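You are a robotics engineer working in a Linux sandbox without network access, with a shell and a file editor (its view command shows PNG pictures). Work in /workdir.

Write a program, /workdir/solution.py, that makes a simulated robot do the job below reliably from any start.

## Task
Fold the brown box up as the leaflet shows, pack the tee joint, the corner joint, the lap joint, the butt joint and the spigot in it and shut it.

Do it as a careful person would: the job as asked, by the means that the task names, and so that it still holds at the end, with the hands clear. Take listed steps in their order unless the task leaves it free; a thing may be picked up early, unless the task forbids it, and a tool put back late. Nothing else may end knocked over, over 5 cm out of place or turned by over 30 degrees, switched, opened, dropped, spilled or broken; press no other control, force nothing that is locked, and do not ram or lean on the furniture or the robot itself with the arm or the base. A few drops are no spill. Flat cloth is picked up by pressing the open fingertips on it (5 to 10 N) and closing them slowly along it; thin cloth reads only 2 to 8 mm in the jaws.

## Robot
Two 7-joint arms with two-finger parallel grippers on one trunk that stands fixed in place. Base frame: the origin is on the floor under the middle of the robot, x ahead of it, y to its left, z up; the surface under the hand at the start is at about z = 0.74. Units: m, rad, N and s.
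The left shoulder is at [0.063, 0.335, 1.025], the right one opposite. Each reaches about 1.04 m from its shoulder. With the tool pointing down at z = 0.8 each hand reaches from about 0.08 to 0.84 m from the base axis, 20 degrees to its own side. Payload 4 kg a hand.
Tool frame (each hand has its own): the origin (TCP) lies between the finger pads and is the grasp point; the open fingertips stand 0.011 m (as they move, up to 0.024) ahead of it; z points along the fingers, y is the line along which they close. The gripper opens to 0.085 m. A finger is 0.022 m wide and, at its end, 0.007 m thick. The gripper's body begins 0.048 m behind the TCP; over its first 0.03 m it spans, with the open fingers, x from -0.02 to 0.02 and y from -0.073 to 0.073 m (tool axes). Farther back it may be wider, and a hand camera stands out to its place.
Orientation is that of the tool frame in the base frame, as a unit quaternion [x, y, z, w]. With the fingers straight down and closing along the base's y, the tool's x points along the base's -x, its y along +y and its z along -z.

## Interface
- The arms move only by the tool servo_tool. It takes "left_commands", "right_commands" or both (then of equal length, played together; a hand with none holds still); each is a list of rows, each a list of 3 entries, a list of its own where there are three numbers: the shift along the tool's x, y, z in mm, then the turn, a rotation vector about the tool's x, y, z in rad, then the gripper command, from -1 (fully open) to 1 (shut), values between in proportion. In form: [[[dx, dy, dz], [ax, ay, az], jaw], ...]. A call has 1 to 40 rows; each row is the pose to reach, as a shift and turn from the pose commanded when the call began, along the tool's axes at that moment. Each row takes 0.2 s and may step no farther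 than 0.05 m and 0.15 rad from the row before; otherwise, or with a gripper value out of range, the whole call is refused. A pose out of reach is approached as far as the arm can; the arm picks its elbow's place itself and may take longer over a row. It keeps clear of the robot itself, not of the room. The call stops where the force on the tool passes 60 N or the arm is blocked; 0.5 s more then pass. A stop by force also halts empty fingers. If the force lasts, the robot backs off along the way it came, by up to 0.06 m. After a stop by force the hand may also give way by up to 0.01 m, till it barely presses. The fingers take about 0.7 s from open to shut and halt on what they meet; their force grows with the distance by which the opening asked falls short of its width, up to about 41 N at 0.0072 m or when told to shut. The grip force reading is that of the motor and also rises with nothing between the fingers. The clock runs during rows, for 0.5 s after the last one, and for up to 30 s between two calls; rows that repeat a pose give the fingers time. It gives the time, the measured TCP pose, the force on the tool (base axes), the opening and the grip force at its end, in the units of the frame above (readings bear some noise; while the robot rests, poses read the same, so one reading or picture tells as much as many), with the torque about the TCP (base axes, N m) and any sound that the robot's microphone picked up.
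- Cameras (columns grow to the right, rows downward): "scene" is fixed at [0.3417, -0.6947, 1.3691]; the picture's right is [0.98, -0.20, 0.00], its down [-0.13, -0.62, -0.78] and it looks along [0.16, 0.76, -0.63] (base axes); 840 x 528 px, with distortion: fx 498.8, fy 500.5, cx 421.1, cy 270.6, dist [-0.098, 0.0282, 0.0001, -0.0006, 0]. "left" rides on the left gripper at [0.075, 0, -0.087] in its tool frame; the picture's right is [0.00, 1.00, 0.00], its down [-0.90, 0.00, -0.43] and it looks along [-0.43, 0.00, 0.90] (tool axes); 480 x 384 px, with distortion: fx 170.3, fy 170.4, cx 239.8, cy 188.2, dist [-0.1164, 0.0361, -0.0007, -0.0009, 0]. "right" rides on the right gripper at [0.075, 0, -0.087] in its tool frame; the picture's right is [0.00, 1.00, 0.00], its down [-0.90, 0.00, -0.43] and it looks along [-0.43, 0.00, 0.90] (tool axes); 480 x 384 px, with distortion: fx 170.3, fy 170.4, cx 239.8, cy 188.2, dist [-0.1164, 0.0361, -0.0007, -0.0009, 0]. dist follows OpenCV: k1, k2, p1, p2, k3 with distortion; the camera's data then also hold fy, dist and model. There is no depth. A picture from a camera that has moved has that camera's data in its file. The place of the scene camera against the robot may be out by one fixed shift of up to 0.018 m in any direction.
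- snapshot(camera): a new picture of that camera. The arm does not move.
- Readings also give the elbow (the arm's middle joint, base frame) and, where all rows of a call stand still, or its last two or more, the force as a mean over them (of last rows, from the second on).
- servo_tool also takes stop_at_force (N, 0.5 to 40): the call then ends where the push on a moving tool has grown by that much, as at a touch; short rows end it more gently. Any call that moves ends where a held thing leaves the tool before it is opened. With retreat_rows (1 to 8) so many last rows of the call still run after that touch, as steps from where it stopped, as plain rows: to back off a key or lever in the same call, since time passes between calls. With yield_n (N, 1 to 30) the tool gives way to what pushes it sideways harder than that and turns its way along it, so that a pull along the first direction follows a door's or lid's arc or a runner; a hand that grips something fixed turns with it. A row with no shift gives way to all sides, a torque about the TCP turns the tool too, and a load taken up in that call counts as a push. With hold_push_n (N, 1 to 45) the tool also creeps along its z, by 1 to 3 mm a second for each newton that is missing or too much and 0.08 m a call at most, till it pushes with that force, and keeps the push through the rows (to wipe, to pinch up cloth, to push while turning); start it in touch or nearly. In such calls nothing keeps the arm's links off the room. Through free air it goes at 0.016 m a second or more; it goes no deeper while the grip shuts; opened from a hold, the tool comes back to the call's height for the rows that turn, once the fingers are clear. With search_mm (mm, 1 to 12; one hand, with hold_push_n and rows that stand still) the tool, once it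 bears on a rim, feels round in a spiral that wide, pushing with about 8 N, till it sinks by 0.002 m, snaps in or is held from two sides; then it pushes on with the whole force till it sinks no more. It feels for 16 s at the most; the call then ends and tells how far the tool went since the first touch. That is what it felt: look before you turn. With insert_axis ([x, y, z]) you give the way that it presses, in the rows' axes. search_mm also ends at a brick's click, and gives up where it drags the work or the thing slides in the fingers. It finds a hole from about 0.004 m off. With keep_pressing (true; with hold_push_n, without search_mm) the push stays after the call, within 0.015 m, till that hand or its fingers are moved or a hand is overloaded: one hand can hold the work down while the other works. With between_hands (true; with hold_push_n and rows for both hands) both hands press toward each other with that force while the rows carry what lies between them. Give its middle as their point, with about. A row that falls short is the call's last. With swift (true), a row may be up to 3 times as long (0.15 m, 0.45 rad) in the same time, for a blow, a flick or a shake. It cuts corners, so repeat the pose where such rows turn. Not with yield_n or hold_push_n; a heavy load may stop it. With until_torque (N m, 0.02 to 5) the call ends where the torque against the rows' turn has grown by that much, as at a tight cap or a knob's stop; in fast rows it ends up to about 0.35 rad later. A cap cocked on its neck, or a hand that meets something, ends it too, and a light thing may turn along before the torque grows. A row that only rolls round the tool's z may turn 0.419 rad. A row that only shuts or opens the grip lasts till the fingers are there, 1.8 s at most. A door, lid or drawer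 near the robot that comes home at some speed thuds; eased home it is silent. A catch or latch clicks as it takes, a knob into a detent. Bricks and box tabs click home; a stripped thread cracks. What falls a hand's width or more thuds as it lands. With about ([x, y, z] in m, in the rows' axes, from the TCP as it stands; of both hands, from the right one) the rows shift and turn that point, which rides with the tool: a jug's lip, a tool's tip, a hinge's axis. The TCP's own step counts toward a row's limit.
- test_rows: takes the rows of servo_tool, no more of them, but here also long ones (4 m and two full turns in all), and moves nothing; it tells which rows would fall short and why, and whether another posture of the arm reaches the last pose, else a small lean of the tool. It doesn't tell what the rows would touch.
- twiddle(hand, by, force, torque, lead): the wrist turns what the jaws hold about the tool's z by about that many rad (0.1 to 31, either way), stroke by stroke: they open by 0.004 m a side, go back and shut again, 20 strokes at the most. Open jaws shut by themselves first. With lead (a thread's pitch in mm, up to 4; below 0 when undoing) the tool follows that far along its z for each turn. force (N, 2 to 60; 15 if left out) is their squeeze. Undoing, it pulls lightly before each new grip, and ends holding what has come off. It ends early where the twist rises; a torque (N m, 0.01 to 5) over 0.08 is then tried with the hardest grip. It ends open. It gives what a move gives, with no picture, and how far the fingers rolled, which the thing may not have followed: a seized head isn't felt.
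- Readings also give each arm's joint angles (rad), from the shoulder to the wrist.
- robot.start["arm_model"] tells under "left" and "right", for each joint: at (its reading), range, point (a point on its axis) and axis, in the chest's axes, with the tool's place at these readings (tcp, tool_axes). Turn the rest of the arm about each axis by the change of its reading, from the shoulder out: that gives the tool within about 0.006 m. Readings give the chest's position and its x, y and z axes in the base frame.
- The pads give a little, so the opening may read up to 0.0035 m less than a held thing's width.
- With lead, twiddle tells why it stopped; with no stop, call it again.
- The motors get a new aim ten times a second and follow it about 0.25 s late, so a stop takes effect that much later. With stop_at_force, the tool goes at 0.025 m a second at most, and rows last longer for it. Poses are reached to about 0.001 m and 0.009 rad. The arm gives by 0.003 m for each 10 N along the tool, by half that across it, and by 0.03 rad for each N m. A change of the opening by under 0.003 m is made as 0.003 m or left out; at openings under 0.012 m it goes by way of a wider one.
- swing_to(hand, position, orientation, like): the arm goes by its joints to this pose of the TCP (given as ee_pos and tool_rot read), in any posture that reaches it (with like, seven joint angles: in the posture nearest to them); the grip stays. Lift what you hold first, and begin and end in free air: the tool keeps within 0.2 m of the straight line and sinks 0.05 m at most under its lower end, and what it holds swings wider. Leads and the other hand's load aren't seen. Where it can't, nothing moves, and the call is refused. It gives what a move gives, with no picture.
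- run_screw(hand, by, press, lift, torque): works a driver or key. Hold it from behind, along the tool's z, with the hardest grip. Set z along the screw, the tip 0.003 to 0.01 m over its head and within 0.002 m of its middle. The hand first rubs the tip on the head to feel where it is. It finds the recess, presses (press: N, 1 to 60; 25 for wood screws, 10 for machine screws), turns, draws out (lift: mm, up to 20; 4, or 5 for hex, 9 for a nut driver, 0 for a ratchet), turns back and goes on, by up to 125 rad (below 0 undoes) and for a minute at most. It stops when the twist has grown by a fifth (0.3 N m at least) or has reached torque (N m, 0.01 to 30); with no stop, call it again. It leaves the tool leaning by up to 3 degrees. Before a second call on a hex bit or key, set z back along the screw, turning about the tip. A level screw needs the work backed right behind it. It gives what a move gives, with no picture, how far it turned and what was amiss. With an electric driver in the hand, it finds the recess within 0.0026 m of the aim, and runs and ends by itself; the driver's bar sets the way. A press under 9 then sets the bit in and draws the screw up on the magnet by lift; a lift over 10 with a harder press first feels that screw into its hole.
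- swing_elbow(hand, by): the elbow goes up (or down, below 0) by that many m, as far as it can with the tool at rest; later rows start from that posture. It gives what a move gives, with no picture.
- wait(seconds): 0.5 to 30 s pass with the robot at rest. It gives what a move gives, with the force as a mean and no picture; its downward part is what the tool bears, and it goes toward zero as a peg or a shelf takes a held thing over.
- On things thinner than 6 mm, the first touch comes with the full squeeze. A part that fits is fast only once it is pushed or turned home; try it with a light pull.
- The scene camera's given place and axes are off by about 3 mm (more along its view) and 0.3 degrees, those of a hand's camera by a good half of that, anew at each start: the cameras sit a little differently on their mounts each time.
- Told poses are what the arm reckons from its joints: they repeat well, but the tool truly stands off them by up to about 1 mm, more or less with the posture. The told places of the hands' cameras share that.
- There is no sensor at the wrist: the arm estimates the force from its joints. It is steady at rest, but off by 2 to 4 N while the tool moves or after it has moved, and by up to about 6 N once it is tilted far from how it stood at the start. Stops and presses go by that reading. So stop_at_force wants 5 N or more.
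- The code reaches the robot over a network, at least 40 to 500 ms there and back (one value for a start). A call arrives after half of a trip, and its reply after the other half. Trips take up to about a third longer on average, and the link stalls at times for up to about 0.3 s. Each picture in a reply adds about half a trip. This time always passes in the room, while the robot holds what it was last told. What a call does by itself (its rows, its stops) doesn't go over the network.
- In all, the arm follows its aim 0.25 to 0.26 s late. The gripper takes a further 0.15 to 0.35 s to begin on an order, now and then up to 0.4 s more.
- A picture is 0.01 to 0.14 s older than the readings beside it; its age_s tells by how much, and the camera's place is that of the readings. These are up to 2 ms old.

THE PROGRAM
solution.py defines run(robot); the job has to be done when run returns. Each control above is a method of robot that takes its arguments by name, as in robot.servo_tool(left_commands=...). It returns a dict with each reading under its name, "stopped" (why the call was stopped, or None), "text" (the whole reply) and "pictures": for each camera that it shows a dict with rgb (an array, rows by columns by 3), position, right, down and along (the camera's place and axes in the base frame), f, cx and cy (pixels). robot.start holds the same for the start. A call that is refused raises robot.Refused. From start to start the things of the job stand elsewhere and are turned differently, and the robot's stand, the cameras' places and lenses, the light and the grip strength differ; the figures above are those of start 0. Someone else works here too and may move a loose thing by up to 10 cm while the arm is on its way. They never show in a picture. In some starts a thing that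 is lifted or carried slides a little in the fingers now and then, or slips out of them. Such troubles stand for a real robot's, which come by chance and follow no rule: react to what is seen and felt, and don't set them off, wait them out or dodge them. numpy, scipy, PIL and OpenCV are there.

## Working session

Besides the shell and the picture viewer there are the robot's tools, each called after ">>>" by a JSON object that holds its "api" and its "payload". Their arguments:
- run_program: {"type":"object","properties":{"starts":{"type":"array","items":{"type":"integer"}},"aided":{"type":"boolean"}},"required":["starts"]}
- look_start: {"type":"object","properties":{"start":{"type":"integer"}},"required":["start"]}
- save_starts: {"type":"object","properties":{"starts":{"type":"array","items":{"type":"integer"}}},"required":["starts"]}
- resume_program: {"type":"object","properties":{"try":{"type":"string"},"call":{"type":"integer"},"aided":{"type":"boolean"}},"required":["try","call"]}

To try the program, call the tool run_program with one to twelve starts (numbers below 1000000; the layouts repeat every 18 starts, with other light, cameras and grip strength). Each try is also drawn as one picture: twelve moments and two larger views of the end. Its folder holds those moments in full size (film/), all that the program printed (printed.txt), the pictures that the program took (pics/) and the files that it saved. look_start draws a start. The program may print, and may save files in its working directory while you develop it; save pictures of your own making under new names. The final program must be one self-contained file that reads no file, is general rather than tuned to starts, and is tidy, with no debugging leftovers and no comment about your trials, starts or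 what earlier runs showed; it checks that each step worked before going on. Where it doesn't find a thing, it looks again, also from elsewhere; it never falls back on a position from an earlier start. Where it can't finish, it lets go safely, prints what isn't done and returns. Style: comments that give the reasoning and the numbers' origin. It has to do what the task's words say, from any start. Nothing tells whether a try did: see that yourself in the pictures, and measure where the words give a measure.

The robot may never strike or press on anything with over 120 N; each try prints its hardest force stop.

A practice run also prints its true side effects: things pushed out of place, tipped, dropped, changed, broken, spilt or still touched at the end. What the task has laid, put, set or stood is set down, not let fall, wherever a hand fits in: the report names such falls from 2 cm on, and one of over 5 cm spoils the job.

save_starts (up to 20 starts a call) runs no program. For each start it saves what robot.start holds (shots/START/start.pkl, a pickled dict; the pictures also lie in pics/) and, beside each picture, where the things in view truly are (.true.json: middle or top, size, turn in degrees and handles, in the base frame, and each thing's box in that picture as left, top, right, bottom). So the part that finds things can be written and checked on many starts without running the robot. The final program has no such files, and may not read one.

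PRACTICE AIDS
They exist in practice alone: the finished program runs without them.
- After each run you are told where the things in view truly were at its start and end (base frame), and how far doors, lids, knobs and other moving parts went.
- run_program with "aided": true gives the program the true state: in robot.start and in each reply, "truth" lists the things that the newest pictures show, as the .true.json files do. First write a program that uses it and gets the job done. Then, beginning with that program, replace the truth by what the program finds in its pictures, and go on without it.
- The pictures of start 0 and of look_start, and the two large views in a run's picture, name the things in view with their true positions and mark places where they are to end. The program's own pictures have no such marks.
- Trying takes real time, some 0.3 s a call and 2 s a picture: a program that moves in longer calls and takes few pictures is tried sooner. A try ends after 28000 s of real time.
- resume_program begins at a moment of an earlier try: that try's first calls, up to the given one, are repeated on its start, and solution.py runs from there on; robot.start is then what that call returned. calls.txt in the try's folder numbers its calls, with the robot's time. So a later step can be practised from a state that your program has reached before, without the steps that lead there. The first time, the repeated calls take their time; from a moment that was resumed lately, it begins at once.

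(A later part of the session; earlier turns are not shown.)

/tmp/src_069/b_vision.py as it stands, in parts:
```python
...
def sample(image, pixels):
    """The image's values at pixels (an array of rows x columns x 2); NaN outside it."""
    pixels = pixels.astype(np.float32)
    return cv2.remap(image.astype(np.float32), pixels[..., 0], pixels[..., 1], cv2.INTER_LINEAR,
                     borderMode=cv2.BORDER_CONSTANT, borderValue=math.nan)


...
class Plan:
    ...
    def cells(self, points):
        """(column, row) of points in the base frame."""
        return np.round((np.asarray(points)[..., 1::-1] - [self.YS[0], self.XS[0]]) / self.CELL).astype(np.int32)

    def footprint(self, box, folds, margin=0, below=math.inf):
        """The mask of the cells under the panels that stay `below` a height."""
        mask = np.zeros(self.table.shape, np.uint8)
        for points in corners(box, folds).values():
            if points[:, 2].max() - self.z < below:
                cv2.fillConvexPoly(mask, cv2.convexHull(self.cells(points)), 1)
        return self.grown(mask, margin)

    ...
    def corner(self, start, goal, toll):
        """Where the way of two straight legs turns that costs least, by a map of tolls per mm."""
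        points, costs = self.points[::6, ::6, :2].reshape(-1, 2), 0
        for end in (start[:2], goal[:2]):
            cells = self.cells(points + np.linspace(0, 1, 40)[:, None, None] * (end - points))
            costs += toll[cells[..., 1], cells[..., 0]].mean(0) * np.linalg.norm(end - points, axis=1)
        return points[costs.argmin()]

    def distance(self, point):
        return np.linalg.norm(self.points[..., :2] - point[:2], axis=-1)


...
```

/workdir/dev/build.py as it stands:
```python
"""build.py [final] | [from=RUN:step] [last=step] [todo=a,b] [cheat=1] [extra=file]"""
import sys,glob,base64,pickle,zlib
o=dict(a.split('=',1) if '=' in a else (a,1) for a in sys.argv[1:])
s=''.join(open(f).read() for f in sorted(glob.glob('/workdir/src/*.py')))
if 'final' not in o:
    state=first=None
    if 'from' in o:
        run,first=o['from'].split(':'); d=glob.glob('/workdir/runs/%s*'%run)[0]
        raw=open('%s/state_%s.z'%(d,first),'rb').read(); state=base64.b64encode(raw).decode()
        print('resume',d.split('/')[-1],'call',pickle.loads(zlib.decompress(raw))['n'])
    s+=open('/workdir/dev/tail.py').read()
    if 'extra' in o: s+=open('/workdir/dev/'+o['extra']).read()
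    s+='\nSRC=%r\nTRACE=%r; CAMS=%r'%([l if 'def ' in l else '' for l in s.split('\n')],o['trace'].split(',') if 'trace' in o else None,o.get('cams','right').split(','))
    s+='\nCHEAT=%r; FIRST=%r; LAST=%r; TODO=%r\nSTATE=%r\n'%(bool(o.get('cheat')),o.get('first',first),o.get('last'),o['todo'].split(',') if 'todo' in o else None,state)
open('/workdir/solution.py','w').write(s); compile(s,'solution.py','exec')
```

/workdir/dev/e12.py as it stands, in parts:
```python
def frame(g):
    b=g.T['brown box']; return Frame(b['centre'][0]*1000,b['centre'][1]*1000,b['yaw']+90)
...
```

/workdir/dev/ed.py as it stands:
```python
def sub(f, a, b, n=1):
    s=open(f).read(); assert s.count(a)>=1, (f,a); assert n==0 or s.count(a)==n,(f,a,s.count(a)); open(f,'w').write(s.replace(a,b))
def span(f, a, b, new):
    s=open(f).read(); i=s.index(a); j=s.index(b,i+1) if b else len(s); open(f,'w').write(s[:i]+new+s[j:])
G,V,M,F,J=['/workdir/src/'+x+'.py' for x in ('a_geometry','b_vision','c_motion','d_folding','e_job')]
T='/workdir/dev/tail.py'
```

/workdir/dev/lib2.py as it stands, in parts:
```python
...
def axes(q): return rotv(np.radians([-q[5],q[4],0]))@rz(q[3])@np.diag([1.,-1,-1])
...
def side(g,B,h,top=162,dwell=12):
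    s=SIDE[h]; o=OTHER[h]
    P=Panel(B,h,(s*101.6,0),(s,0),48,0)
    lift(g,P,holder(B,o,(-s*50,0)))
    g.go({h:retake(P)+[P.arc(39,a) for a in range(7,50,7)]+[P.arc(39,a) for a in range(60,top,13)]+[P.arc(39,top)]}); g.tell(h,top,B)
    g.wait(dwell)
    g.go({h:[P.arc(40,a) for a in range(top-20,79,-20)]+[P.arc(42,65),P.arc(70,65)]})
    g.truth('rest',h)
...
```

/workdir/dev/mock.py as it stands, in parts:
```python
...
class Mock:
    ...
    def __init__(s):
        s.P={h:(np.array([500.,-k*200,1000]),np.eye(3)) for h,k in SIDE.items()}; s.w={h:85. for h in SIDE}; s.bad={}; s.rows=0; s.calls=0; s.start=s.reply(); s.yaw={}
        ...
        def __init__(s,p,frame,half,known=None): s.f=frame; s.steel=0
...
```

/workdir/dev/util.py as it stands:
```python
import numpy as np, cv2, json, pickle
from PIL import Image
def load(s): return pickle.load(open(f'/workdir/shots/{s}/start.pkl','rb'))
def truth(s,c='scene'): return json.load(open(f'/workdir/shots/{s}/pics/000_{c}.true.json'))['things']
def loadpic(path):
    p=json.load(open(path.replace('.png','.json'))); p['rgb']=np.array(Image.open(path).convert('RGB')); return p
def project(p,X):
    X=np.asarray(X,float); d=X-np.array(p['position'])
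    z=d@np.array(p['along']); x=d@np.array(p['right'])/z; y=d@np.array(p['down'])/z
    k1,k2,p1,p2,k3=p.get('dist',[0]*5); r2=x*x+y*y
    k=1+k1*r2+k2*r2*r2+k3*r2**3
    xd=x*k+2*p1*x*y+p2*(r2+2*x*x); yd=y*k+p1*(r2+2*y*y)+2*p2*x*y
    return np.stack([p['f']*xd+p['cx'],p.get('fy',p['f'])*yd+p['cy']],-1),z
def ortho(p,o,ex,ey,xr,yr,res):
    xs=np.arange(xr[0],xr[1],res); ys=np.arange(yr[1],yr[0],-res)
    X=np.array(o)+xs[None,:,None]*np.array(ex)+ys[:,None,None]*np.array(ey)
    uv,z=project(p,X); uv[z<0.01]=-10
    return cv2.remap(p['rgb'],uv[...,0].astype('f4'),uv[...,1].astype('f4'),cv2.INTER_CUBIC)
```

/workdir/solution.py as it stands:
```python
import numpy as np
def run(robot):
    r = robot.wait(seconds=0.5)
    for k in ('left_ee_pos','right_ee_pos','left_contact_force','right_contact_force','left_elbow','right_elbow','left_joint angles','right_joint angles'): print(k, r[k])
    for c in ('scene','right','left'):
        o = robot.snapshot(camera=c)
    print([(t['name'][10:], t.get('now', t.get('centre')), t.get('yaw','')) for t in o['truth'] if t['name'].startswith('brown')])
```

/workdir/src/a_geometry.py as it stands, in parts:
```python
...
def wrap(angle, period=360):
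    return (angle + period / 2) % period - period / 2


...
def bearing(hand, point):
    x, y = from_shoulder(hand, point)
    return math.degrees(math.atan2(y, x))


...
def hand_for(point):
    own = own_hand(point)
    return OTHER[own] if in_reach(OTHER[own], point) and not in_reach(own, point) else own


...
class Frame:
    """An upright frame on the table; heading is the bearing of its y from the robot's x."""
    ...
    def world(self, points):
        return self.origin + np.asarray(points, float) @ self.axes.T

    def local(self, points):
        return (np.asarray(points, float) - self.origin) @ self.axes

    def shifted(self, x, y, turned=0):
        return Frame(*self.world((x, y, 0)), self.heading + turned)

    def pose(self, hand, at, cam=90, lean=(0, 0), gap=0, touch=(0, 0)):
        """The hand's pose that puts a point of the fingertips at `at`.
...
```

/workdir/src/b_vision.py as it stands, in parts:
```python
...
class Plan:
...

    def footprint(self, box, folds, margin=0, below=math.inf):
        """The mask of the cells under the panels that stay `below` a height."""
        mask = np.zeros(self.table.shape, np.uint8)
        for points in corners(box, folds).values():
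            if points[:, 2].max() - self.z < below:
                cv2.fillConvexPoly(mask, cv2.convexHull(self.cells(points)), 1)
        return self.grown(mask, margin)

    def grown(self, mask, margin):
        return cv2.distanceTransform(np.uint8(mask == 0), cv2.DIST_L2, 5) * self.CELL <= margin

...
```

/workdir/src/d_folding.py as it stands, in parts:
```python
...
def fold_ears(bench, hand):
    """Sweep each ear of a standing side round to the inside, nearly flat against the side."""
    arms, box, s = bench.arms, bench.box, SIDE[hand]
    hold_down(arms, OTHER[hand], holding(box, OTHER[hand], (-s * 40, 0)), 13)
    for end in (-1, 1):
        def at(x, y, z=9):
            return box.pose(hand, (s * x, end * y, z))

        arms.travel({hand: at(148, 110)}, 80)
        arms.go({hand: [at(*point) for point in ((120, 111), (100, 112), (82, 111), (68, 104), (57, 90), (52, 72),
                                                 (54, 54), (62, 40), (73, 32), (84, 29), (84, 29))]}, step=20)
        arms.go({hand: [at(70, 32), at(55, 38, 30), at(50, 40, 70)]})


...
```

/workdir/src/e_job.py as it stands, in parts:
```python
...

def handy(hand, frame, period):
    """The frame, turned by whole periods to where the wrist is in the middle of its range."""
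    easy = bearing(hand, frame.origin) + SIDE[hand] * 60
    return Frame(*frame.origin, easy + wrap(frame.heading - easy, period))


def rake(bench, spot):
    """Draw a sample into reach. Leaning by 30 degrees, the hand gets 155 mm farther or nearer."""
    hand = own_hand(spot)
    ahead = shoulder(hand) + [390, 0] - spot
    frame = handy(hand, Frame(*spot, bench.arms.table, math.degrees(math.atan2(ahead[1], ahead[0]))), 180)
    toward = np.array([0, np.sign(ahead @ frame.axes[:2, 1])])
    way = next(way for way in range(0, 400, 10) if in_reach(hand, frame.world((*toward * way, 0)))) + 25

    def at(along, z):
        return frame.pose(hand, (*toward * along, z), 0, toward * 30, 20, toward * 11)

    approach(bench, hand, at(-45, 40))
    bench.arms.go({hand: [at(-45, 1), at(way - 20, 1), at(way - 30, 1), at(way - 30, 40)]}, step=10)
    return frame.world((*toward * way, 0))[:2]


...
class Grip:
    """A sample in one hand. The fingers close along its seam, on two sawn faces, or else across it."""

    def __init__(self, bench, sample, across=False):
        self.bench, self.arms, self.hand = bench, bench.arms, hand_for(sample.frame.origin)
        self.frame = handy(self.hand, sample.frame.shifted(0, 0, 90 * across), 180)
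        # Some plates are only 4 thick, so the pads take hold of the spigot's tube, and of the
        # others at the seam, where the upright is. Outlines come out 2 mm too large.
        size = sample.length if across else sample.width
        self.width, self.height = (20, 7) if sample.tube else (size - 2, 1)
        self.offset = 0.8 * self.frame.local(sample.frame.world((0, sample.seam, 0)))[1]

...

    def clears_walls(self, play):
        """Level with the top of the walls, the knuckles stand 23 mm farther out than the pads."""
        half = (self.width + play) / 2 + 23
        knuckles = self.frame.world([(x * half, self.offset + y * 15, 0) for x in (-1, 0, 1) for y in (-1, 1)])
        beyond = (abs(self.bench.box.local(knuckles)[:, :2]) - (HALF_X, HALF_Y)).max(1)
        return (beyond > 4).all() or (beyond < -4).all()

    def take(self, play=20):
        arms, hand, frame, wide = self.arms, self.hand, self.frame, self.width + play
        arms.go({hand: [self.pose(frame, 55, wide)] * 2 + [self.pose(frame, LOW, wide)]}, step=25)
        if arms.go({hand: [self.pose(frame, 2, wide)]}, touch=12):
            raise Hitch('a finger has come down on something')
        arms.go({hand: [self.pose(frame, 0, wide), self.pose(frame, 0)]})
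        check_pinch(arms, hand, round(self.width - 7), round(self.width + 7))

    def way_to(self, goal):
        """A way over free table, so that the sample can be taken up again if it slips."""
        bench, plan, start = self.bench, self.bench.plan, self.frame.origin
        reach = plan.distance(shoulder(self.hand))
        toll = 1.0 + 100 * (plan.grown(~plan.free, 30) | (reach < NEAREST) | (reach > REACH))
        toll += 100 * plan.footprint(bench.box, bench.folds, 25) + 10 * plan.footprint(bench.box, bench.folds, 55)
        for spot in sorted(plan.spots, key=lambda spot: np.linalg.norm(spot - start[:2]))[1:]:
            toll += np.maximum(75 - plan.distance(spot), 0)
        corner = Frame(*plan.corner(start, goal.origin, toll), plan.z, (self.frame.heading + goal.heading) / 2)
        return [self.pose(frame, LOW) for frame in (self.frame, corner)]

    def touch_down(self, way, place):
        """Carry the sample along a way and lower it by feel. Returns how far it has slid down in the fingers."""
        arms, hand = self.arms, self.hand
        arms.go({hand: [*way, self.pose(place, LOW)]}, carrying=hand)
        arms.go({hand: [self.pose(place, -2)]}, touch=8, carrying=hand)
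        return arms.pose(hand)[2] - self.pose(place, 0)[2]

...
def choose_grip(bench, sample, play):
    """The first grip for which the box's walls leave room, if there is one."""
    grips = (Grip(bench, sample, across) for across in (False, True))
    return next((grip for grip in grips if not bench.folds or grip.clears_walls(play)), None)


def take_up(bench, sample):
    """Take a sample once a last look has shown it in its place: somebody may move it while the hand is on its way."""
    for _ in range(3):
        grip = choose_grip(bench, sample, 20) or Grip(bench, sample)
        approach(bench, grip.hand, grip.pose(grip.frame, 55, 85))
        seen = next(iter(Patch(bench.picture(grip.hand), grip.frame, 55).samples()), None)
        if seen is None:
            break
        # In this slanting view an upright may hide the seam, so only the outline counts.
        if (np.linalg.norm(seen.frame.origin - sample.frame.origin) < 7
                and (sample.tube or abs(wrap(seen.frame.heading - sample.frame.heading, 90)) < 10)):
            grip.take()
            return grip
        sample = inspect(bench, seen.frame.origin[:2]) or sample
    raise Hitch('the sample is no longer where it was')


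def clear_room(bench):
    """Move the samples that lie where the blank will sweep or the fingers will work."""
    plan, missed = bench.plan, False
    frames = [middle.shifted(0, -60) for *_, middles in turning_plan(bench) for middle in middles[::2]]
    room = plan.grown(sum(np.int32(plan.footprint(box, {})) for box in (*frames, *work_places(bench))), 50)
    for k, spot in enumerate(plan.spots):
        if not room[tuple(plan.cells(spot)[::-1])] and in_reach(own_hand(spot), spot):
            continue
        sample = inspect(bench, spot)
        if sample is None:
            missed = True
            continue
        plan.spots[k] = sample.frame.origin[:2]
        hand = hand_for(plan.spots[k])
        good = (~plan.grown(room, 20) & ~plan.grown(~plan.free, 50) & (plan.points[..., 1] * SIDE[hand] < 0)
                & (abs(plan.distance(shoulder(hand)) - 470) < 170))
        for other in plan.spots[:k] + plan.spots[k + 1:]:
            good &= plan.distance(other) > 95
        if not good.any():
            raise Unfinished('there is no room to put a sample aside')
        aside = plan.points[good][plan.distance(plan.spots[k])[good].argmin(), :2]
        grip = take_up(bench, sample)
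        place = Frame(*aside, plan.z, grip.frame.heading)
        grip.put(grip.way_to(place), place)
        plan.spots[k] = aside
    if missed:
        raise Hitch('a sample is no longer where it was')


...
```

View /tmp/a.png

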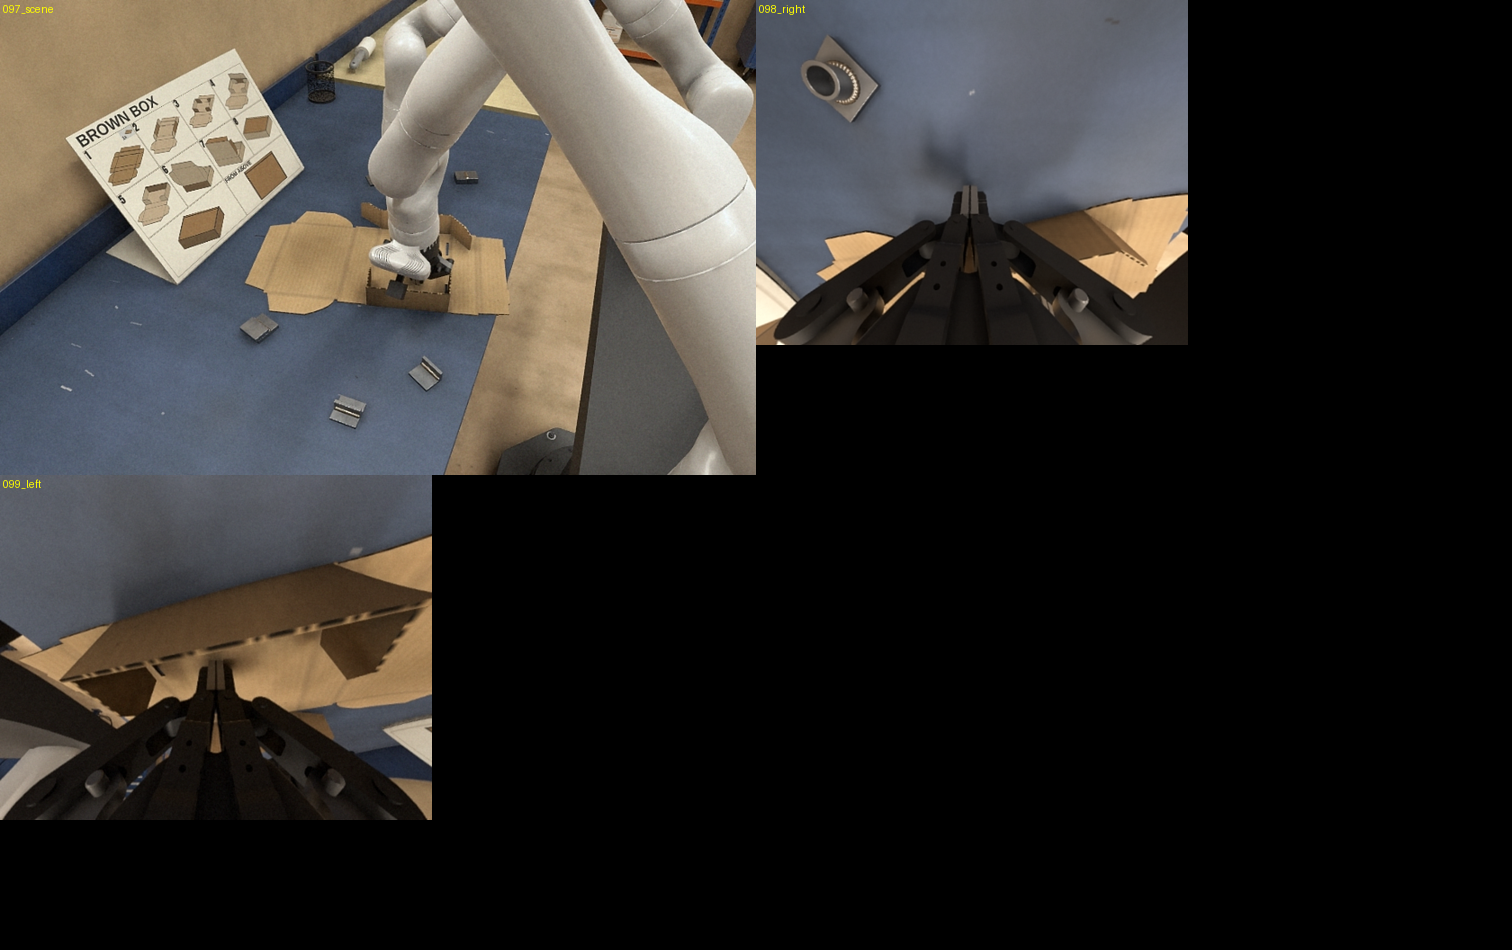

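```bash
cd /workdir; python3 - <<'E'
exec(open('/workdir/dev/ed.py').read())
sub(F,'''    """Sweep each ear of a standing side round to the inside, nearly flat against the side."""''',
'''    """Sweep each ear of a standing side round to the inside, nearly flat against the side.

    The back ear goes first. It tips the side out a little, which lifts the front ear over the slot in the base.
    """''')
sub(F,"    for end in (-1, 1):\n        def at(x, y, z=9):","    for end in (1, -1):\n        def at(x, y, z=9):")
sub(V,'''    def footprint(self, box, folds, margin=0, below=math.inf):
        """The mask of the cells under the panels that stay `below` a height."""''','''    def footprint(self, box, folds, margin=0, above=0, below=math.inf):
        """The mask of the cells under the panels whose tops are between two heights."""''')
sub(V,"            if points[:, 2].max() - self.z < below:","            if above < points[:, 2].max() - self.z < below:")
sub(V,"    def grown(self, mask, margin):",'''    def at(self, cells, point):
        return cells[tuple(self.cells(point)[::-1])]

    def grown(self, mask, margin):''')
sub(J,"if not room[tuple(plan.cells(spot)[::-1])] and","if not plan.at(room, spot) and")
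span(J,"def handy(","def rake(",'''def handy(hand, frame, period, easy=60):
    """The frame, turned by whole periods so that it is nearest to `easy` degrees inward of the arm's line.

    The wrist has room from 140 degrees outward to 165 inward; the work in the box wants it far inward.
    """
    easy = bearing(hand, frame.origin) + SIDE[hand] * easy
    return Frame(*frame.origin, easy + wrap(frame.heading - easy, period))


''')
span(J,"    def __init__(self, bench, sample, across=False):","        # Some plates are only 4 thick",'''    def __init__(self, bench, sample, across=False, easy=60):
        self.bench, self.arms, self.hand = bench, bench.arms, hand_for(sample.frame.origin)
        self.frame = handy(self.hand, sample.frame.shifted(0, 0, 90 * across), 180, easy)
''')
span(J,"    def clears_walls(self, play):","    def take(self",'''    def under_lid(self):
        """Where the hand would meet the raised lid: with its knuckles, or with its camera, which rides 80 mm out."""
        box, folds, plan = self.bench.box, self.bench.folds, self.bench.plan
        seen_from_camera = Frame(*(box.origin - self.frame.axes @ [0, 80, 0]), box.heading)
        return plan.footprint(box, folds, 65, above=70) | plan.footprint(seen_from_camera, folds, 45, above=70)

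    def has_room(self, play):
        """Level with the top of the walls, the knuckles stand 23 mm farther out than the pads."""
        half = (self.width + play) / 2 + 23
        knuckles = self.frame.world([(x * half, self.offset + y * 15, 0) for x in (-1, 0, 1) for y in (-1, 1)])
        beyond = (abs(self.bench.box.local(knuckles)[:, :2]) - (HALF_X, HALF_Y)).max(1)
        if (beyond < -4).all():
            return self.frame.axes[:, 1] @ self.bench.box.axes[:, 1] < 0.3      # the camera is not toward the lid
        return (beyond > 4).all() and not self.bench.plan.at(self.under_lid(), self.frame.origin)

''')
span(J,"        toll += 100 * plan.footprint(bench.box, bench.folds, 25)","    def touch_down",'''        toll += 100 * plan.footprint(bench.box, bench.folds, 25) + 10 * plan.footprint(bench.box, bench.folds, 55)
        toll += 100 * self.under_lid()
        for spot in sorted(plan.spots, key=lambda spot: np.linalg.norm(spot - start[:2]))[1:]:
            toll += np.maximum(75 - plan.distance(spot), 0)
        return [self.pose(Frame(*point[:2], plan.z, self.frame.heading), LOW)
                for point in (start, plan.corner(start, goal.origin, toll), goal.origin)]

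''')
span(J,'''    """The first grip for which the box's walls''',"def take_up",'''    """The first grip for which the box's walls and lid leave room, if there is one."""
    grips = (Grip(bench, sample, across, easy) for across in (False, True) for easy in (60, -50))
    return next((grip for grip in grips if not bench.folds or grip.has_room(play)), None)


''')
E
python3 dev/mock.py 2>&1 | tail -5; sed -n 1,60p dev/mock.py
```

```text
13 edge 188 far 704 moves 0 parked 0 t 613 211 {('lift', 'close'): 78}
14 edge 332 far 777 moves 0 parked 0 t 604 202 {('lift', 'close'): 77, ('hold_down', 'close'): 82}
15 edge 219 far 718 moves 0 parked 0 t 588 205 {('lift', 'close'): 78}
16 edge 335 far 774 moves 0 parked 0 t 616 210 {('lift', 'close'): 77, ('hold_down', 'close'): 82}
17 edge 333 far 856 moves 0 parked 0 t 552 189 {('lift', 'close'): 77, ('hold_down', 'close'): 82}
"""dry run: kinematic mock of the robot, checks row limits and reach for the 18 layouts"""
import sys,glob,io,contextlib
sys.path.insert(0,'/workdir/dev')
from util import truth
exec(''.join(open(f).read() for f in sorted(glob.glob('/workdir/src/*.py'))))
import traceback
class Mock:
    class Refused(Exception): pass
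    def __init__(s):
        s.P={h:(np.array([500.,-k*200,1000]),np.eye(3)) for h,k in SIDE.items()}; s.w={h:85. for h in SIDE}; s.bad={}; s.rows=0; s.calls=0; s.start=s.reply(); s.yaw={}
    def reply(s,**k):
        r={'stopped':None,**k}
        for h,(p,R) in s.P.items(): r.update({h+'_ee_pos':p/1000,h+'_tool_rot':Rotation.from_matrix(R).as_quat(),h+'_gripper_width':s.w[h]/1000,h+'_contact_force':[0,0,50]})
        return r
    def swing_to(s,hand,position,orientation,like): s.P[hand]=np.array(position)*1000,Rotation.from_quat(orientation).as_matrix(); return s.reply()
    def wait(s,seconds): s.rows+=seconds*5; return s.reply()
    def servo_tool(s,stop_at_force=None,**k):
        s.calls+=1; assert len({len(v) for v in k.values()})==1; s.rows+=len(list(k.values())[0])+2.5
        where=[f.name for f in traceback.extract_stack() if f.name not in('go','travel','servo_tool','<lambda>','<module>','ensure','act','attempt','approach')][-1]
        tr={}
        for key,rows in k.items():
            h=key.split('_')[0]; p0,R0=s.P[h]; assert 0<len(rows)<=40; tr[h]=[]
            for d,r,j in rows:
                p,R=p0+R0@d,R0@Rotation.from_rotvec(r).as_matrix()
                assert np.linalg.norm(p-s.P[h][0])<=50 and Rotation.from_matrix(s.P[h][1].T@R).magnitude()<=0.15,where
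                s.P[h]=p,R; s.w[h]=(1-j)*42.5; tr[h].append((p,R))
                dist=np.linalg.norm(p-310*R[:,2]-[63,-SIDE[h]*335,1025])
                if not 250<dist<725: s.bad[where,h,'reach']=max(s.bad.get((where,h,'reach'),487),round(dist),key=lambda v:abs(v-487))
        for i in range(len(rows)):
            L=[(tr[h][i] if h in tr else s.P[h]) for h in SIDE]
            A,B=[p-np.linspace(60,310,8)[:,None]*R[:,2] for p,R in L]
            d=np.linalg.norm(A[:,None]-B,axis=-1).min()
            if d<82: s.bad[where,'close']=min(s.bad.get((where,'close'),999),round(d))
        return s.reply(heard='click, click')
check_pinch=lambda *a:None
Arms.miss=lambda s,h:np.array([4.5,0,0])
_w=Arms.width; Arms.width=lambda s,h:max(_w(s,h),11)
EDGE={}
for n in range(18):
    T={}
    for c in ('scene','left','right'):
        for t in truth(n,c): T[t['name']]=t
    b=T['brown box']; box=Frame(b['centre'][0]*1000,b['centre'][1]*1000,740,wrap(b['yaw']+90))
    edge=min(p[:,0].min() for p in corners(box,{}).values())+5; far=max(p[:,0].max() for p in corners(box,{}).values())+35
    edge={3:385,14:332,16:335}.get(n,edge)
    if 'leaflet' in T: far=max(far,T['leaflet']['centre'][0]*1000-110)
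    M=Mock(); bench=Bench(M); cur={k:np.array(T[k]['centre'][:2])*1000 for k in SAMPLES}
    def survey(self,**k):
        if self.box is None:
            self.box=box; p=self.plan=Plan.__new__(Plan); p.z=740; p.points=np.stack([*np.meshgrid(p.XS,p.YS,indexing='ij'),np.full((len(p.XS),len(p.YS)),746)],-1)
            x,y=p.points[...,0],p.points[...,1]; p.table=p.free=(x>edge)&(abs(y)<550)&((x<far)|(abs(y)>260)); self.edge,self.leaflet=edge,far; p.spots=list(cur.values())
        self.look_round(0)
    Bench.survey=Bench.first_survey=survey; Bench.picture=lambda s,h:None
    Bench.measure=lambda s,p,h:(s.box,{**s.folds,**{k:{'back':44,'flap':53,'front':37 if len(h)>1 else 90}.get(k,92) for k in h}},999,0)
    class Patch:
        def __init__(s,p,frame,half,known=None): s.f=frame; s.steel=0
        def samples(s,*a): return [Sample(Frame(*s.f.origin,hash(int(s.f.origin[0]))*37%360),42,42,5,False)]
    try:
        for step in STEPS: step(bench)
    except Exception as e: traceback.print_exc(limit=-2)
```

```bash
cd /workdir; python3 dev/build.py
```

```text
(no output)
```

>>> {"api": "run_program", "payload": {"starts": [148,152,154,155,159,161], "aided": true}}

```text
start 148: the program ran to its end; ended at 704 s after 306 calls; force stops 0; side effects: none; picture: runs/081_start148/film.png
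truly, at the start (base frame, m): brown box middle [0.473, -0.056, 0.741], turned -43.0 degrees; tee joint middle [0.463, 0.261, 0.75], turned -4.0 degrees; brown box inside top [0.474, -0.055, 0.743], turned -43.0 degrees; corner joint middle [0.411, 0.389, 0.75], turned -45.0 degrees; lap joint middle [0.398, 0.186, 0.748], turned -84.0 degrees; butt joint middle [0.609, -0.284, 0.747], turned -99.0 degrees; spigot middle [0.396, -0.297, 0.75], turned 45.0 degrees; brown box right front ear middle [0.499, -0.213, 0.741], turned to -0.0 degrees (shut 90.0, open 0.0); brown box right side middle [0.565, -0.142, 0.741], turned to 0.0 degrees (shut 90.0, open 0.0); brown box front wall middle [0.408, -0.127, 0.741], turned to -0.0 degrees (shut 90.0, open 0.0); brown box wall top middle [0.389, -0.147, 0.741], turned to -0.0 degrees (shut 90.0, open 0.0); brown box inner wall middle [0.371, -0.166, 0.741], turned to -0.0 degrees (shut 90.0, open 0.0); brown box right back ear middle [0.629, -0.072, 0.741], turned to 0.0 degrees (shut 90.0, open 0.0); brown box left back ear middle [0.445, 0.099, 0.741], turned to 0.0 degrees (shut 90.0, open 0.0); brown box left lid wing middle [0.517, 0.161, 0.741], turned to 0.0 degrees (shut 90.0, open 0.0); brown box left side middle [0.38, 0.029, 0.741], turned to 0.0 degrees (shut 90.0, open 0.0)
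truly, at the end (base frame, m): brown box right lid wing middle [0.384, -0.155, 0.768], turned to 93.5 degrees (shut 90.0, open 0.0); brown box left lid wing middle [0.384, 0.037, 0.768], turned to 94.0 degrees (shut 90.0, open 0.0); brown box right side middle [0.379, -0.16, 0.766], turned to 90.6 degrees (shut 90.0, open 0.0); brown box left side middle [0.379, 0.042, 0.766], turned to 91.3 degrees (shut 90.0, open 0.0); brown box lid middle [0.386, -0.059, 0.787], turned to 94.9 degrees (shut 90.0, open 0.0); brown box wall top middle [0.311, -0.059, 0.79], turned to 84.6 degrees (shut 90.0, open 0.0); brown box back wall middle [0.452, -0.059, 0.766], turned to 87.5 degrees (shut 90.0, open 0.0); brown box inner wall middle [0.315, -0.059, 0.767], turned to 94.6 degrees (shut 90.0, open 0.0); brown box lid flap middle [0.319, -0.059, 0.764], turned to 84.7 degrees (shut 90.0, open 0.0); brown box front wall middle [0.307, -0.059, 0.766], turned to 89.4 degrees (shut 90.0, open 0.0)
truly, parts that move: brown box right front ear turns from 90 (shut) to 0 (open) degrees: -0 at the start, -61.9 to 172 on the way, 89.6 at the end; brown box right side turns from 90 (shut) to 0 (open) degrees: 0 at the start, -0.1 to 155.6 on the way, 90.6 at the end; brown box front wall turns from 90 (shut) to 0 (open) degrees: -0 at the start, -0.5 to 90.8 on the way, 89.4 at the end; brown box wall top turns from 90 (shut) to 0 (open) degrees: -0 at the start, -0.4 to 95.4 on the way, 84.6 at the end; brown box inner wall turns from 90 (shut) to 0 (open) degrees: -0 at the start, -0.7 to 135 on the way, 94.6 at the end; brown box right back ear turns from 90 (shut) to 0 (open) degrees: 0 at the start, -61.8 to 172 on the way, 89.5 at the end; brown box left back ear turns from 90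 (shut) to 0 (open) degrees: 0 at the start, -67 to 171.2 on the way, 89.5 at the end; brown box left lid wing turns from 90 (shut) to 0 (open) degrees: 0 at the start, 0 to 158.3 on the way, 94 at the end
solution.py:404: RuntimeWarning: overflow encountered in multiply
  return cv2.distanceTransform(np.uint8(mask == 0), cv2.DIST_L2, 5) * self.CELL <= margin

start 152: the program ran to its end; ended at 772 s after 328 calls; force stops 0; side effects: none; picture: runs/081_start152/film.png
truly, at the start (base frame, m): brown box middle [0.472, -0.032, 0.741], turned -119.0 degrees; tee joint middle [0.478, 0.214, 0.75], turned -78.0 degrees; brown box inside top [0.474, -0.033, 0.743], turned -119.0 degrees; corner joint middle [0.376, 0.202, 0.75], turned -99.0 degrees; lap joint middle [0.5, 0.308, 0.748], turned 108.0 degrees; butt joint middle [0.553, -0.269, 0.747], turned 73.0 degrees; spigot middle [0.436, -0.293, 0.75], turned -21.0 degrees; brown box left front ear middle [0.449, 0.125, 0.741], turned to -0.0 degrees (shut 90.0, open 0.0); brown box right back ear middle [0.493, -0.188, 0.741], turned to 0.0 degrees (shut 90.0, open 0.0); brown box left side middle [0.534, 0.077, 0.741], turned to 0.0 degrees (shut 90.0, open 0.0); brown box right lid wing middle [0.58, -0.226, 0.741], turned to 0.0 degrees (shut 90.0, open 0.0); brown box right side middle [0.41, -0.142, 0.741], turned to 0.0 degrees (shut 90.0, open 0.0); brown box back wall middle [0.556, -0.08, 0.741], turned to -0.0 degrees (shut 90.0, open 0.0); brown box lid middle [0.634, -0.124, 0.741], turned to 0.0 degrees (shut 90.0, open 0.0); brown box left back ear middle [0.617, 0.03, 0.741], turned to 0.0 degrees (shut 90.0, open 0.0); brown box front wall middle [0.389, 0.015,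 0.741], turned to -0.0 degrees (shut 90.0, open 0.0)
truly, at the end (base frame, m): brown box right lid wing middle [0.388, -0.154, 0.769], turned to 94.5 degrees (shut 90.0, open 0.0); brown box left lid wing middle [0.39, 0.037, 0.769], turned to 94.9 degrees (shut 90.0, open 0.0); brown box right side middle [0.383, -0.16, 0.766], turned to 91.1 degrees (shut 90.0, open 0.0); brown box left side middle [0.385, 0.042, 0.766], turned to 91.4 degrees (shut 90.0, open 0.0); brown box lid middle [0.391, -0.059, 0.787], turned to 94.7 degrees (shut 90.0, open 0.0); brown box wall top middle [0.316, -0.058, 0.79], turned to 83.9 degrees (shut 90.0, open 0.0); brown box back wall middle [0.457, -0.06, 0.766], turned to 87.5 degrees (shut 90.0, open 0.0); brown box inner wall middle [0.319, -0.058, 0.767], turned to 95.2 degrees (shut 90.0, open 0.0); brown box lid flap middle [0.324, -0.058, 0.765], turned to 85.0 degrees (shut 90.0, open 0.0); brown box front wall middle [0.312, -0.058, 0.766], turned to 89.4 degrees (shut 90.0, open 0.0)
truly, parts that move: brown box left front ear turns from 90 (shut) to 0 (open) degrees: -0 at the start, -63.3 to 172 on the way, 89.6 at the end; brown box right back ear turns from 90 (shut) to 0 (open) degrees: 0 at the start, -59.3 to 172 on the way, 89.5 at the end; brown box left side turns from 90 (shut) to 0 (open) degrees: 0 at the start, 0 to 156 on the way, 91.4 at the end; brown box right lid wing turns from 90 (shut) to 0 (open) degrees: 0 at the start, -0.1 to 159.2 on the way, 94.5 at the end; brown box right side turns from 90 (shut) to 0 (open) degrees: 0 at the start, -0.1 to 154.8 on the way, 91.1 at the end; brown box back wall turns from 90 (shut) to 0 (open) degrees: -0 at the start, -0.1 to 90.5 on the way, 87.5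 at the end; brown box lid turns from 90 (shut) to 0 (open) degrees: 0 at the start, -5.7 to 94.7 on the way, 94.7 at the end; brown box left back ear turns from 90 (shut) to 0 (open) degrees: 0 at the start, -63.3 to 172 on the way, 89.5 at the end
solution.py:404: RuntimeWarning: overflow encountered in multiply
  return cv2.distanceTransform(np.uint8(mask == 0), cv2.DIST_L2, 5) * self.CELL <= margin
While making room: the right hand reads 0 mm, not 25 to 39

start 154: the program ran to its end; ended at 770 s after 318 calls; force stops 0; side effects: none; picture: runs/081_start154/film.png
truly, at the start (base frame, m): brown box middle [0.384, -0.107, 0.741], turned -96.0 degrees; tee joint middle [0.404, 0.077, 0.75], turned 112.0 degrees; brown box inside top [0.385, -0.107, 0.743], turned -96.0 degrees; corner joint middle [0.583, 0.154, 0.75], turned 83.0 degrees; lap joint middle [0.4, 0.221, 0.748], turned 151.0 degrees; butt joint middle [0.316, -0.41, 0.747], turned 136.0 degrees; spigot middle [0.398, -0.387, 0.75], turned 132.0 degrees; brown box right back ear middle [0.466, -0.241, 0.741], turned to 0.0 degrees (shut 90.0, open 0.0); brown box right lid wing middle [0.561, -0.24, 0.741], turned to 0.0 degrees (shut 90.0, open 0.0); brown box right side middle [0.372, -0.232, 0.741], turned to 0.0 degrees (shut 90.0, open 0.0); brown box back wall middle [0.479, -0.116, 0.741], turned to -0.0 degrees (shut 90.0, open 0.0); brown box left back ear middle [0.491, 0.009, 0.741], turned to 0.0 degrees (shut 90.0, open 0.0); brown box lid middle [0.569, -0.125, 0.741], turned to -0.0 degrees (shut 90.0, open 0.0); brown box left lid wing middle [0.583, -0.011, 0.741], turned to 0.0 degrees (shut 90.0, open 0.0); brown box left side middle [0.396,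 0.018, 0.741], turned to 0.0 degrees (shut 90.0, open 0.0); brown box right front ear middle [0.275, -0.222, 0.741], turned to -0.0 degrees (shut 90.0, open 0.0)
truly, at the end (base frame, m): brown box left lid wing middle [0.388, 0.038, 0.769], turned to 95.1 degrees (shut 90.0, open 0.0); brown box right lid wing middle [0.386, -0.154, 0.769], turned to 93.3 degrees (shut 90.0, open 0.0); brown box left side middle [0.383, 0.043, 0.766], turned to 91.4 degrees (shut 90.0, open 0.0); brown box right side middle [0.381, -0.158, 0.766], turned to 91.4 degrees (shut 90.0, open 0.0); brown box lid middle [0.389, -0.058, 0.787], turned to 94.7 degrees (shut 90.0, open 0.0); brown box wall top middle [0.314, -0.057, 0.79], turned to 83.3 degrees (shut 90.0, open 0.0); brown box inner wall middle [0.317, -0.057, 0.767], turned to 95.8 degrees (shut 90.0, open 0.0); brown box lid flap middle [0.322, -0.057, 0.764], turned to 84.9 degrees (shut 90.0, open 0.0); brown box back wall middle [0.455, -0.058, 0.766], turned to 87.5 degrees (shut 90.0, open 0.0); brown box front wall middle [0.31, -0.057, 0.766], turned to 89.4 degrees (shut 90.0, open 0.0)
truly, parts that move: brown box right back ear turns from 90 (shut) to 0 (open) degrees: 0 at the start, -59 to 172 on the way, 89.5 at the end; brown box right lid wing turns from 90 (shut) to 0 (open) degrees: 0 at the start, 0 to 156.9 on the way, 93.3 at the end; brown box right side turns from 90 (shut) to 0 (open) degrees: 0 at the start, -0.1 to 154.7 on the way, 91.4 at the end; brown box back wall turns from 90 (shut) to 0 (open) degrees: -0 at the start, -0.1 to 90.5 on the way, 87.5 at the end; brown box left back ear turns from 90 (shut) to 0 (open) degrees: 0 at the start, -64.8 to 171.8 on the way, 89.5 at the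 end; brown box lid turns from 90 (shut) to 0 (open) degrees: -0 at the start, -6.1 to 94.7 on the way, 94.7 at the end; brown box left lid wing turns from 90 (shut) to 0 (open) degrees: 0 at the start, 0 to 159.9 on the way, 95.1 at the end; brown box left side turns from 90 (shut) to 0 (open) degrees: 0 at the start, 0 to 156.5 on the way, 91.4 at the end
solution.py:404: RuntimeWarning: overflow encountered in multiply
  return cv2.distanceTransform(np.uint8(mask == 0), cv2.DIST_L2, 5) * self.CELL <= margin

start 155: the program ran to its end; ended at 791 s after 321 calls; force stops 0; side effects: none; picture: runs/081_start155/film.png
truly, at the start (base frame, m): brown box middle [0.48, -0.043, 0.741], turned -73.0 degrees; tee joint middle [0.552, 0.148, 0.75], turned -93.0 degrees; brown box inside top [0.482, -0.043, 0.743], turned -73.0 degrees; corner joint middle [0.422, 0.145, 0.75], turned -65.0 degrees; lap joint middle [0.499, 0.223, 0.748], turned 137.0 degrees; butt joint middle [0.389, -0.312, 0.747], turned 38.0 degrees; spigot middle [0.545, -0.395, 0.75], turned -70.0 degrees; brown box left back ear middle [0.535, 0.105, 0.741], turned to 0.0 degrees (shut 90.0, open 0.0); brown box left side middle [0.444, 0.077, 0.741], turned to 0.0 degrees (shut 90.0, open 0.0); brown box left lid wing middle [0.628, 0.122, 0.741], turned to 0.0 degrees (shut 90.0, open 0.0); brown box back wall middle [0.572, -0.015, 0.741], turned to -0.0 degrees (shut 90.0, open 0.0); brown box left front ear middle [0.351, 0.048, 0.741], turned to -0.0 degrees (shut 90.0, open 0.0); brown box lid middle [0.659, 0.011, 0.741], turned to -0.0 degrees (shut 90.0, open 0.0); brown box right side middle [0.517, -0.163, 0.741], turned to 0.0 degrees (shut 90.0,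 open 0.0); brown box right front ear middle [0.424, -0.192, 0.741], turned to -0.0 degrees (shut 90.0, open 0.0); brown box lid flap middle [0.741, 0.036, 0.741], turned to 0.0 degrees (shut 90.0, open 0.0)
truly, at the end (base frame, m): brown box left lid wing middle [0.389, 0.036, 0.768], turned to 94.3 degrees (shut 90.0, open 0.0); brown box right side middle [0.385, -0.161, 0.766], turned to 91.3 degrees (shut 90.0, open 0.0); brown box left side middle [0.384, 0.041, 0.766], turned to 90.2 degrees (shut 90.0, open 0.0); brown box lid middle [0.391, -0.06, 0.787], turned to 94.9 degrees (shut 90.0, open 0.0); brown box wall top middle [0.316, -0.06, 0.79], turned to 84.3 degrees (shut 90.0, open 0.0); brown box inner wall middle [0.32, -0.06, 0.767], turned to 94.8 degrees (shut 90.0, open 0.0); brown box back wall middle [0.457, -0.06, 0.766], turned to 87.5 degrees (shut 90.0, open 0.0); brown box lid flap middle [0.324, -0.06, 0.764], turned to 84.8 degrees (shut 90.0, open 0.0); brown box front wall middle [0.312, -0.06, 0.766], turned to 89.4 degrees (shut 90.0, open 0.0)
truly, parts that move: brown box left back ear turns from 90 (shut) to 0 (open) degrees: 0 at the start, -64 to 172 on the way, 89.4 at the end; brown box left side turns from 90 (shut) to 0 (open) degrees: 0 at the start, 0 to 156.2 on the way, 90.2 at the end; brown box left lid wing turns from 90 (shut) to 0 (open) degrees: 0 at the start, 0 to 158.6 on the way, 94.3 at the end; brown box back wall turns from 90 (shut) to 0 (open) degrees: -0 at the start, -0.1 to 90.5 on the way, 87.5 at the end; brown box left front ear turns from 90 (shut) to 0 (open) degrees: -0 at the start, -64 to 172 on the way, 89.6 at the end; brown box lid turns from 90 (shut) to 0 (open) degrees: -0 at the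 start, -3.2 to 94.9 on the way, 94.9 at the end; brown box right side turns from 90 (shut) to 0 (open) degrees: 0 at the start, -0.1 to 155.9 on the way, 91.3 at the end; brown box right front ear turns from 90 (shut) to 0 (open) degrees: -0 at the start, -62.9 to 172 on the way, 89.6 at the end
solution.py:404: RuntimeWarning: overflow encountered in multiply
  return cv2.distanceTransform(np.uint8(mask == 0), cv2.DIST_L2, 5) * self.CELL <= margin
  STOP 106 stopped in row 4 (right hand): the held thing left the tool; the commanded pose is now the measured one

start 159: the program ran to its end; ended at 860 s after 384 calls; force stops 0; side effects: none; picture: runs/081_start159/film.png
truly, at the start (base frame, m): brown box middle [0.39, -0.037, 0.741], turned -89.0 degrees; tee joint middle [0.337, 0.212, 0.75], turned -162.0 degrees; brown box inside top [0.392, -0.037, 0.743], turned -89.0 degrees; corner joint middle [0.569, 0.167, 0.75], turned 47.0 degrees; lap joint middle [0.445, 0.245, 0.748], turned -118.0 degrees; butt joint middle [0.414, -0.319, 0.747], turned -31.0 degrees; spigot middle [0.334, -0.228, 0.75], turned 131.0 degrees; brown box right back ear middle [0.487, -0.161, 0.741], turned to 0.0 degrees (shut 90.0, open 0.0); brown box right lid wing middle [0.581, -0.149, 0.741], turned to 0.0 degrees (shut 90.0, open 0.0); brown box right side middle [0.392, -0.162, 0.741], turned to 0.0 degrees (shut 90.0, open 0.0); brown box left back ear middle [0.484, 0.09, 0.741], turned to 0.0 degrees (shut 90.0, open 0.0); brown box back wall middle [0.486, -0.035, 0.741], turned to -0.0 degrees (shut 90.0, open 0.0); brown box left lid wing middle [0.578, 0.081, 0.741], turned to 0.0 degrees (shut 90.0, open 0.0); brown box lid middle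 [0.576, -0.034, 0.741], turned to -0.0 degrees (shut 90.0, open 0.0); brown box left side middle [0.388, 0.089, 0.741], turned to 0.0 degrees (shut 90.0, open 0.0); brown box right front ear middle [0.295, -0.164, 0.741], turned to -0.0 degrees (shut 90.0, open 0.0)
truly, at the end (base frame, m): brown box left lid wing middle [0.385, 0.039, 0.769], turned to 95.2 degrees (shut 90.0, open 0.0); brown box left side middle [0.38, 0.044, 0.766], turned to 91.4 degrees (shut 90.0, open 0.0); brown box right side middle [0.379, -0.157, 0.766], turned to 91.4 degrees (shut 90.0, open 0.0); brown box lid middle [0.387, -0.057, 0.787], turned to 94.9 degrees (shut 90.0, open 0.0); brown box wall top middle [0.311, -0.056, 0.79], turned to 83.9 degrees (shut 90.0, open 0.0); brown box inner wall middle [0.315, -0.056, 0.767], turned to 95.2 degrees (shut 90.0, open 0.0); brown box back wall middle [0.452, -0.057, 0.766], turned to 87.5 degrees (shut 90.0, open 0.0); brown box front wall middle [0.308, -0.056, 0.766], turned to 89.4 degrees (shut 90.0, open 0.0)
truly, parts that move: brown box right back ear turns from 90 (shut) to 0 (open) degrees: 0 at the start, -62 to 172 on the way, 89.5 at the end; brown box right lid wing turns from 90 (shut) to 0 (open) degrees: 0 at the start, 0 to 159 on the way, 94.4 at the end; brown box right side turns from 90 (shut) to 0 (open) degrees: 0 at the start, 0 to 155.6 on the way, 91.4 at the end; brown box left back ear turns from 90 (shut) to 0 (open) degrees: 0 at the start, -62.3 to 171.4 on the way, 89.5 at the end; brown box back wall turns from 90 (shut) to 0 (open) degrees: -0 at the start, -0.2 to 90.5 on the way, 87.5 at the end; brown box left lid wing turns from 90 (shut) to 0 (open) degrees: 0 at the start, 0 to 160.1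 on the way, 95.2 at the end; brown box lid turns from 90 (shut) to 0 (open) degrees: -0 at the start, -3.8 to 94.9 on the way, 94.9 at the end; brown box left side turns from 90 (shut) to 0 (open) degrees: 0 at the start, -0.1 to 155.7 on the way, 91.4 at the end
While making room: the right hand reads 0 mm, not 13 to 27
solution.py:404: RuntimeWarning: overflow encountered in multiply
  return cv2.distanceTransform(np.uint8(mask == 0), cv2.DIST_L2, 5) * self.CELL <= margin
  STOP 258 stopped in row 7 (left hand): the held thing left the tool; the commanded pose is now the measured one
While packing the tee joint: the sample has slipped out
While packing: the tee joint is not to be seen in the box

start 161: the program ran to its end; ended at 695 s after 297 calls; force stops 0; side effects: none; picture: runs/081_start161/film.png
truly, at the start (base frame, m): brown box middle [0.518, -0.052, 0.741], turned -76.0 degrees; tee joint middle [0.481, 0.307, 0.75], turned -178.0 degrees; brown box inside top [0.52, -0.052, 0.743], turned -76.0 degrees; corner joint middle [0.4, 0.209, 0.75], turned 152.0 degrees; lap joint middle [0.677, 0.231, 0.748], turned -16.0 degrees; butt joint middle [0.483, -0.32, 0.747], turned 116.0 degrees; spigot middle [0.672, -0.237, 0.75], turned -49.0 degrees; brown box right front ear middle [0.453, -0.197, 0.741], turned to -0.0 degrees (shut 90.0, open 0.0); brown box right side middle [0.548, -0.174, 0.741], turned to 0.0 degrees (shut 90.0, open 0.0); brown box right back ear middle [0.64, -0.152, 0.741], turned to 0.0 degrees (shut 90.0, open 0.0); brown box front wall middle [0.425, -0.075, 0.741], turned to -0.0 degrees (shut 90.0, open 0.0); brown box wall top middle [0.399, -0.081, 0.741], turned to -0.0 degrees (shut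 90.0, open 0.0); brown box left side middle [0.489, 0.07, 0.741], turned to 0.0 degrees (shut 90.0, open 0.0); brown box left front ear middle [0.394, 0.047, 0.741], turned to -0.0 degrees (shut 90.0, open 0.0); brown box inner wall middle [0.373, -0.087, 0.741], turned to -0.0 degrees (shut 90.0, open 0.0); brown box back wall middle [0.612, -0.03, 0.741], turned to -0.0 degrees (shut 90.0, open 0.0)
truly, at the end (base frame, m): brown box right lid wing middle [0.389, -0.154, 0.769], turned to 94.1 degrees (shut 90.0, open 0.0); brown box left lid wing middle [0.391, 0.037, 0.769], turned to 93.8 degrees (shut 90.0, open 0.0); brown box right side middle [0.384, -0.159, 0.766], turned to 91.5 degrees (shut 90.0, open 0.0); brown box left side middle [0.386, 0.043, 0.766], turned to 91.5 degrees (shut 90.0, open 0.0); brown box lid middle [0.392, -0.058, 0.787], turned to 94.8 degrees (shut 90.0, open 0.0); brown box wall top middle [0.317, -0.058, 0.79], turned to 82.0 degrees (shut 90.0, open 0.0); brown box back wall middle [0.458, -0.059, 0.766], turned to 87.5 degrees (shut 90.0, open 0.0); brown box inner wall middle [0.32, -0.058, 0.767], turned to 97.0 degrees (shut 90.0, open 0.0); brown box lid flap middle [0.325, -0.058, 0.764], turned to 84.9 degrees (shut 90.0, open 0.0); brown box front wall middle [0.313, -0.058, 0.766], turned to 89.5 degrees (shut 90.0, open 0.0)
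truly, parts that move: brown box right front ear turns from 90 (shut) to 0 (open) degrees: -0 at the start, -63.6 to 172 on the way, 89.6 at the end; brown box right side turns from 90 (shut) to 0 (open) degrees: 0 at the start, 0 to 156.1 on the way, 91.5 at the end; brown box right back ear turns from 90 (shut) to 0 (open) degrees: 0 at the start, -63.5 to 172 on the way, 89.5 at the end; brown box front wall turns from 90 (shut) to 0 (open) degrees: -0 at the start, -0.4 to 90.7 on the way, 89.5 at the end; brown box wall top turns from 90 (shut) to 0 (open) degrees: -0 at the start, -0.1 to 91.2 on the way, 82 at the end; brown box left side turns from 90 (shut) to 0 (open) degrees: 0 at the start, 0 to 156 on the way, 91.5 at the end; brown box left front ear turns from 90 (shut) to 0 (open) degrees: -0 at the start, -63.3 to 171.3 on the way, 89.6 at the end; brown box inner wall turns from 90 (shut) to 0 (open) degrees: -0 at the start, -0.9 to 135.6 on the way, 97 at the end
  STOP 84 stopped in row 4 (right hand): the held thing left the tool; the commanded pose is now the measured one
```

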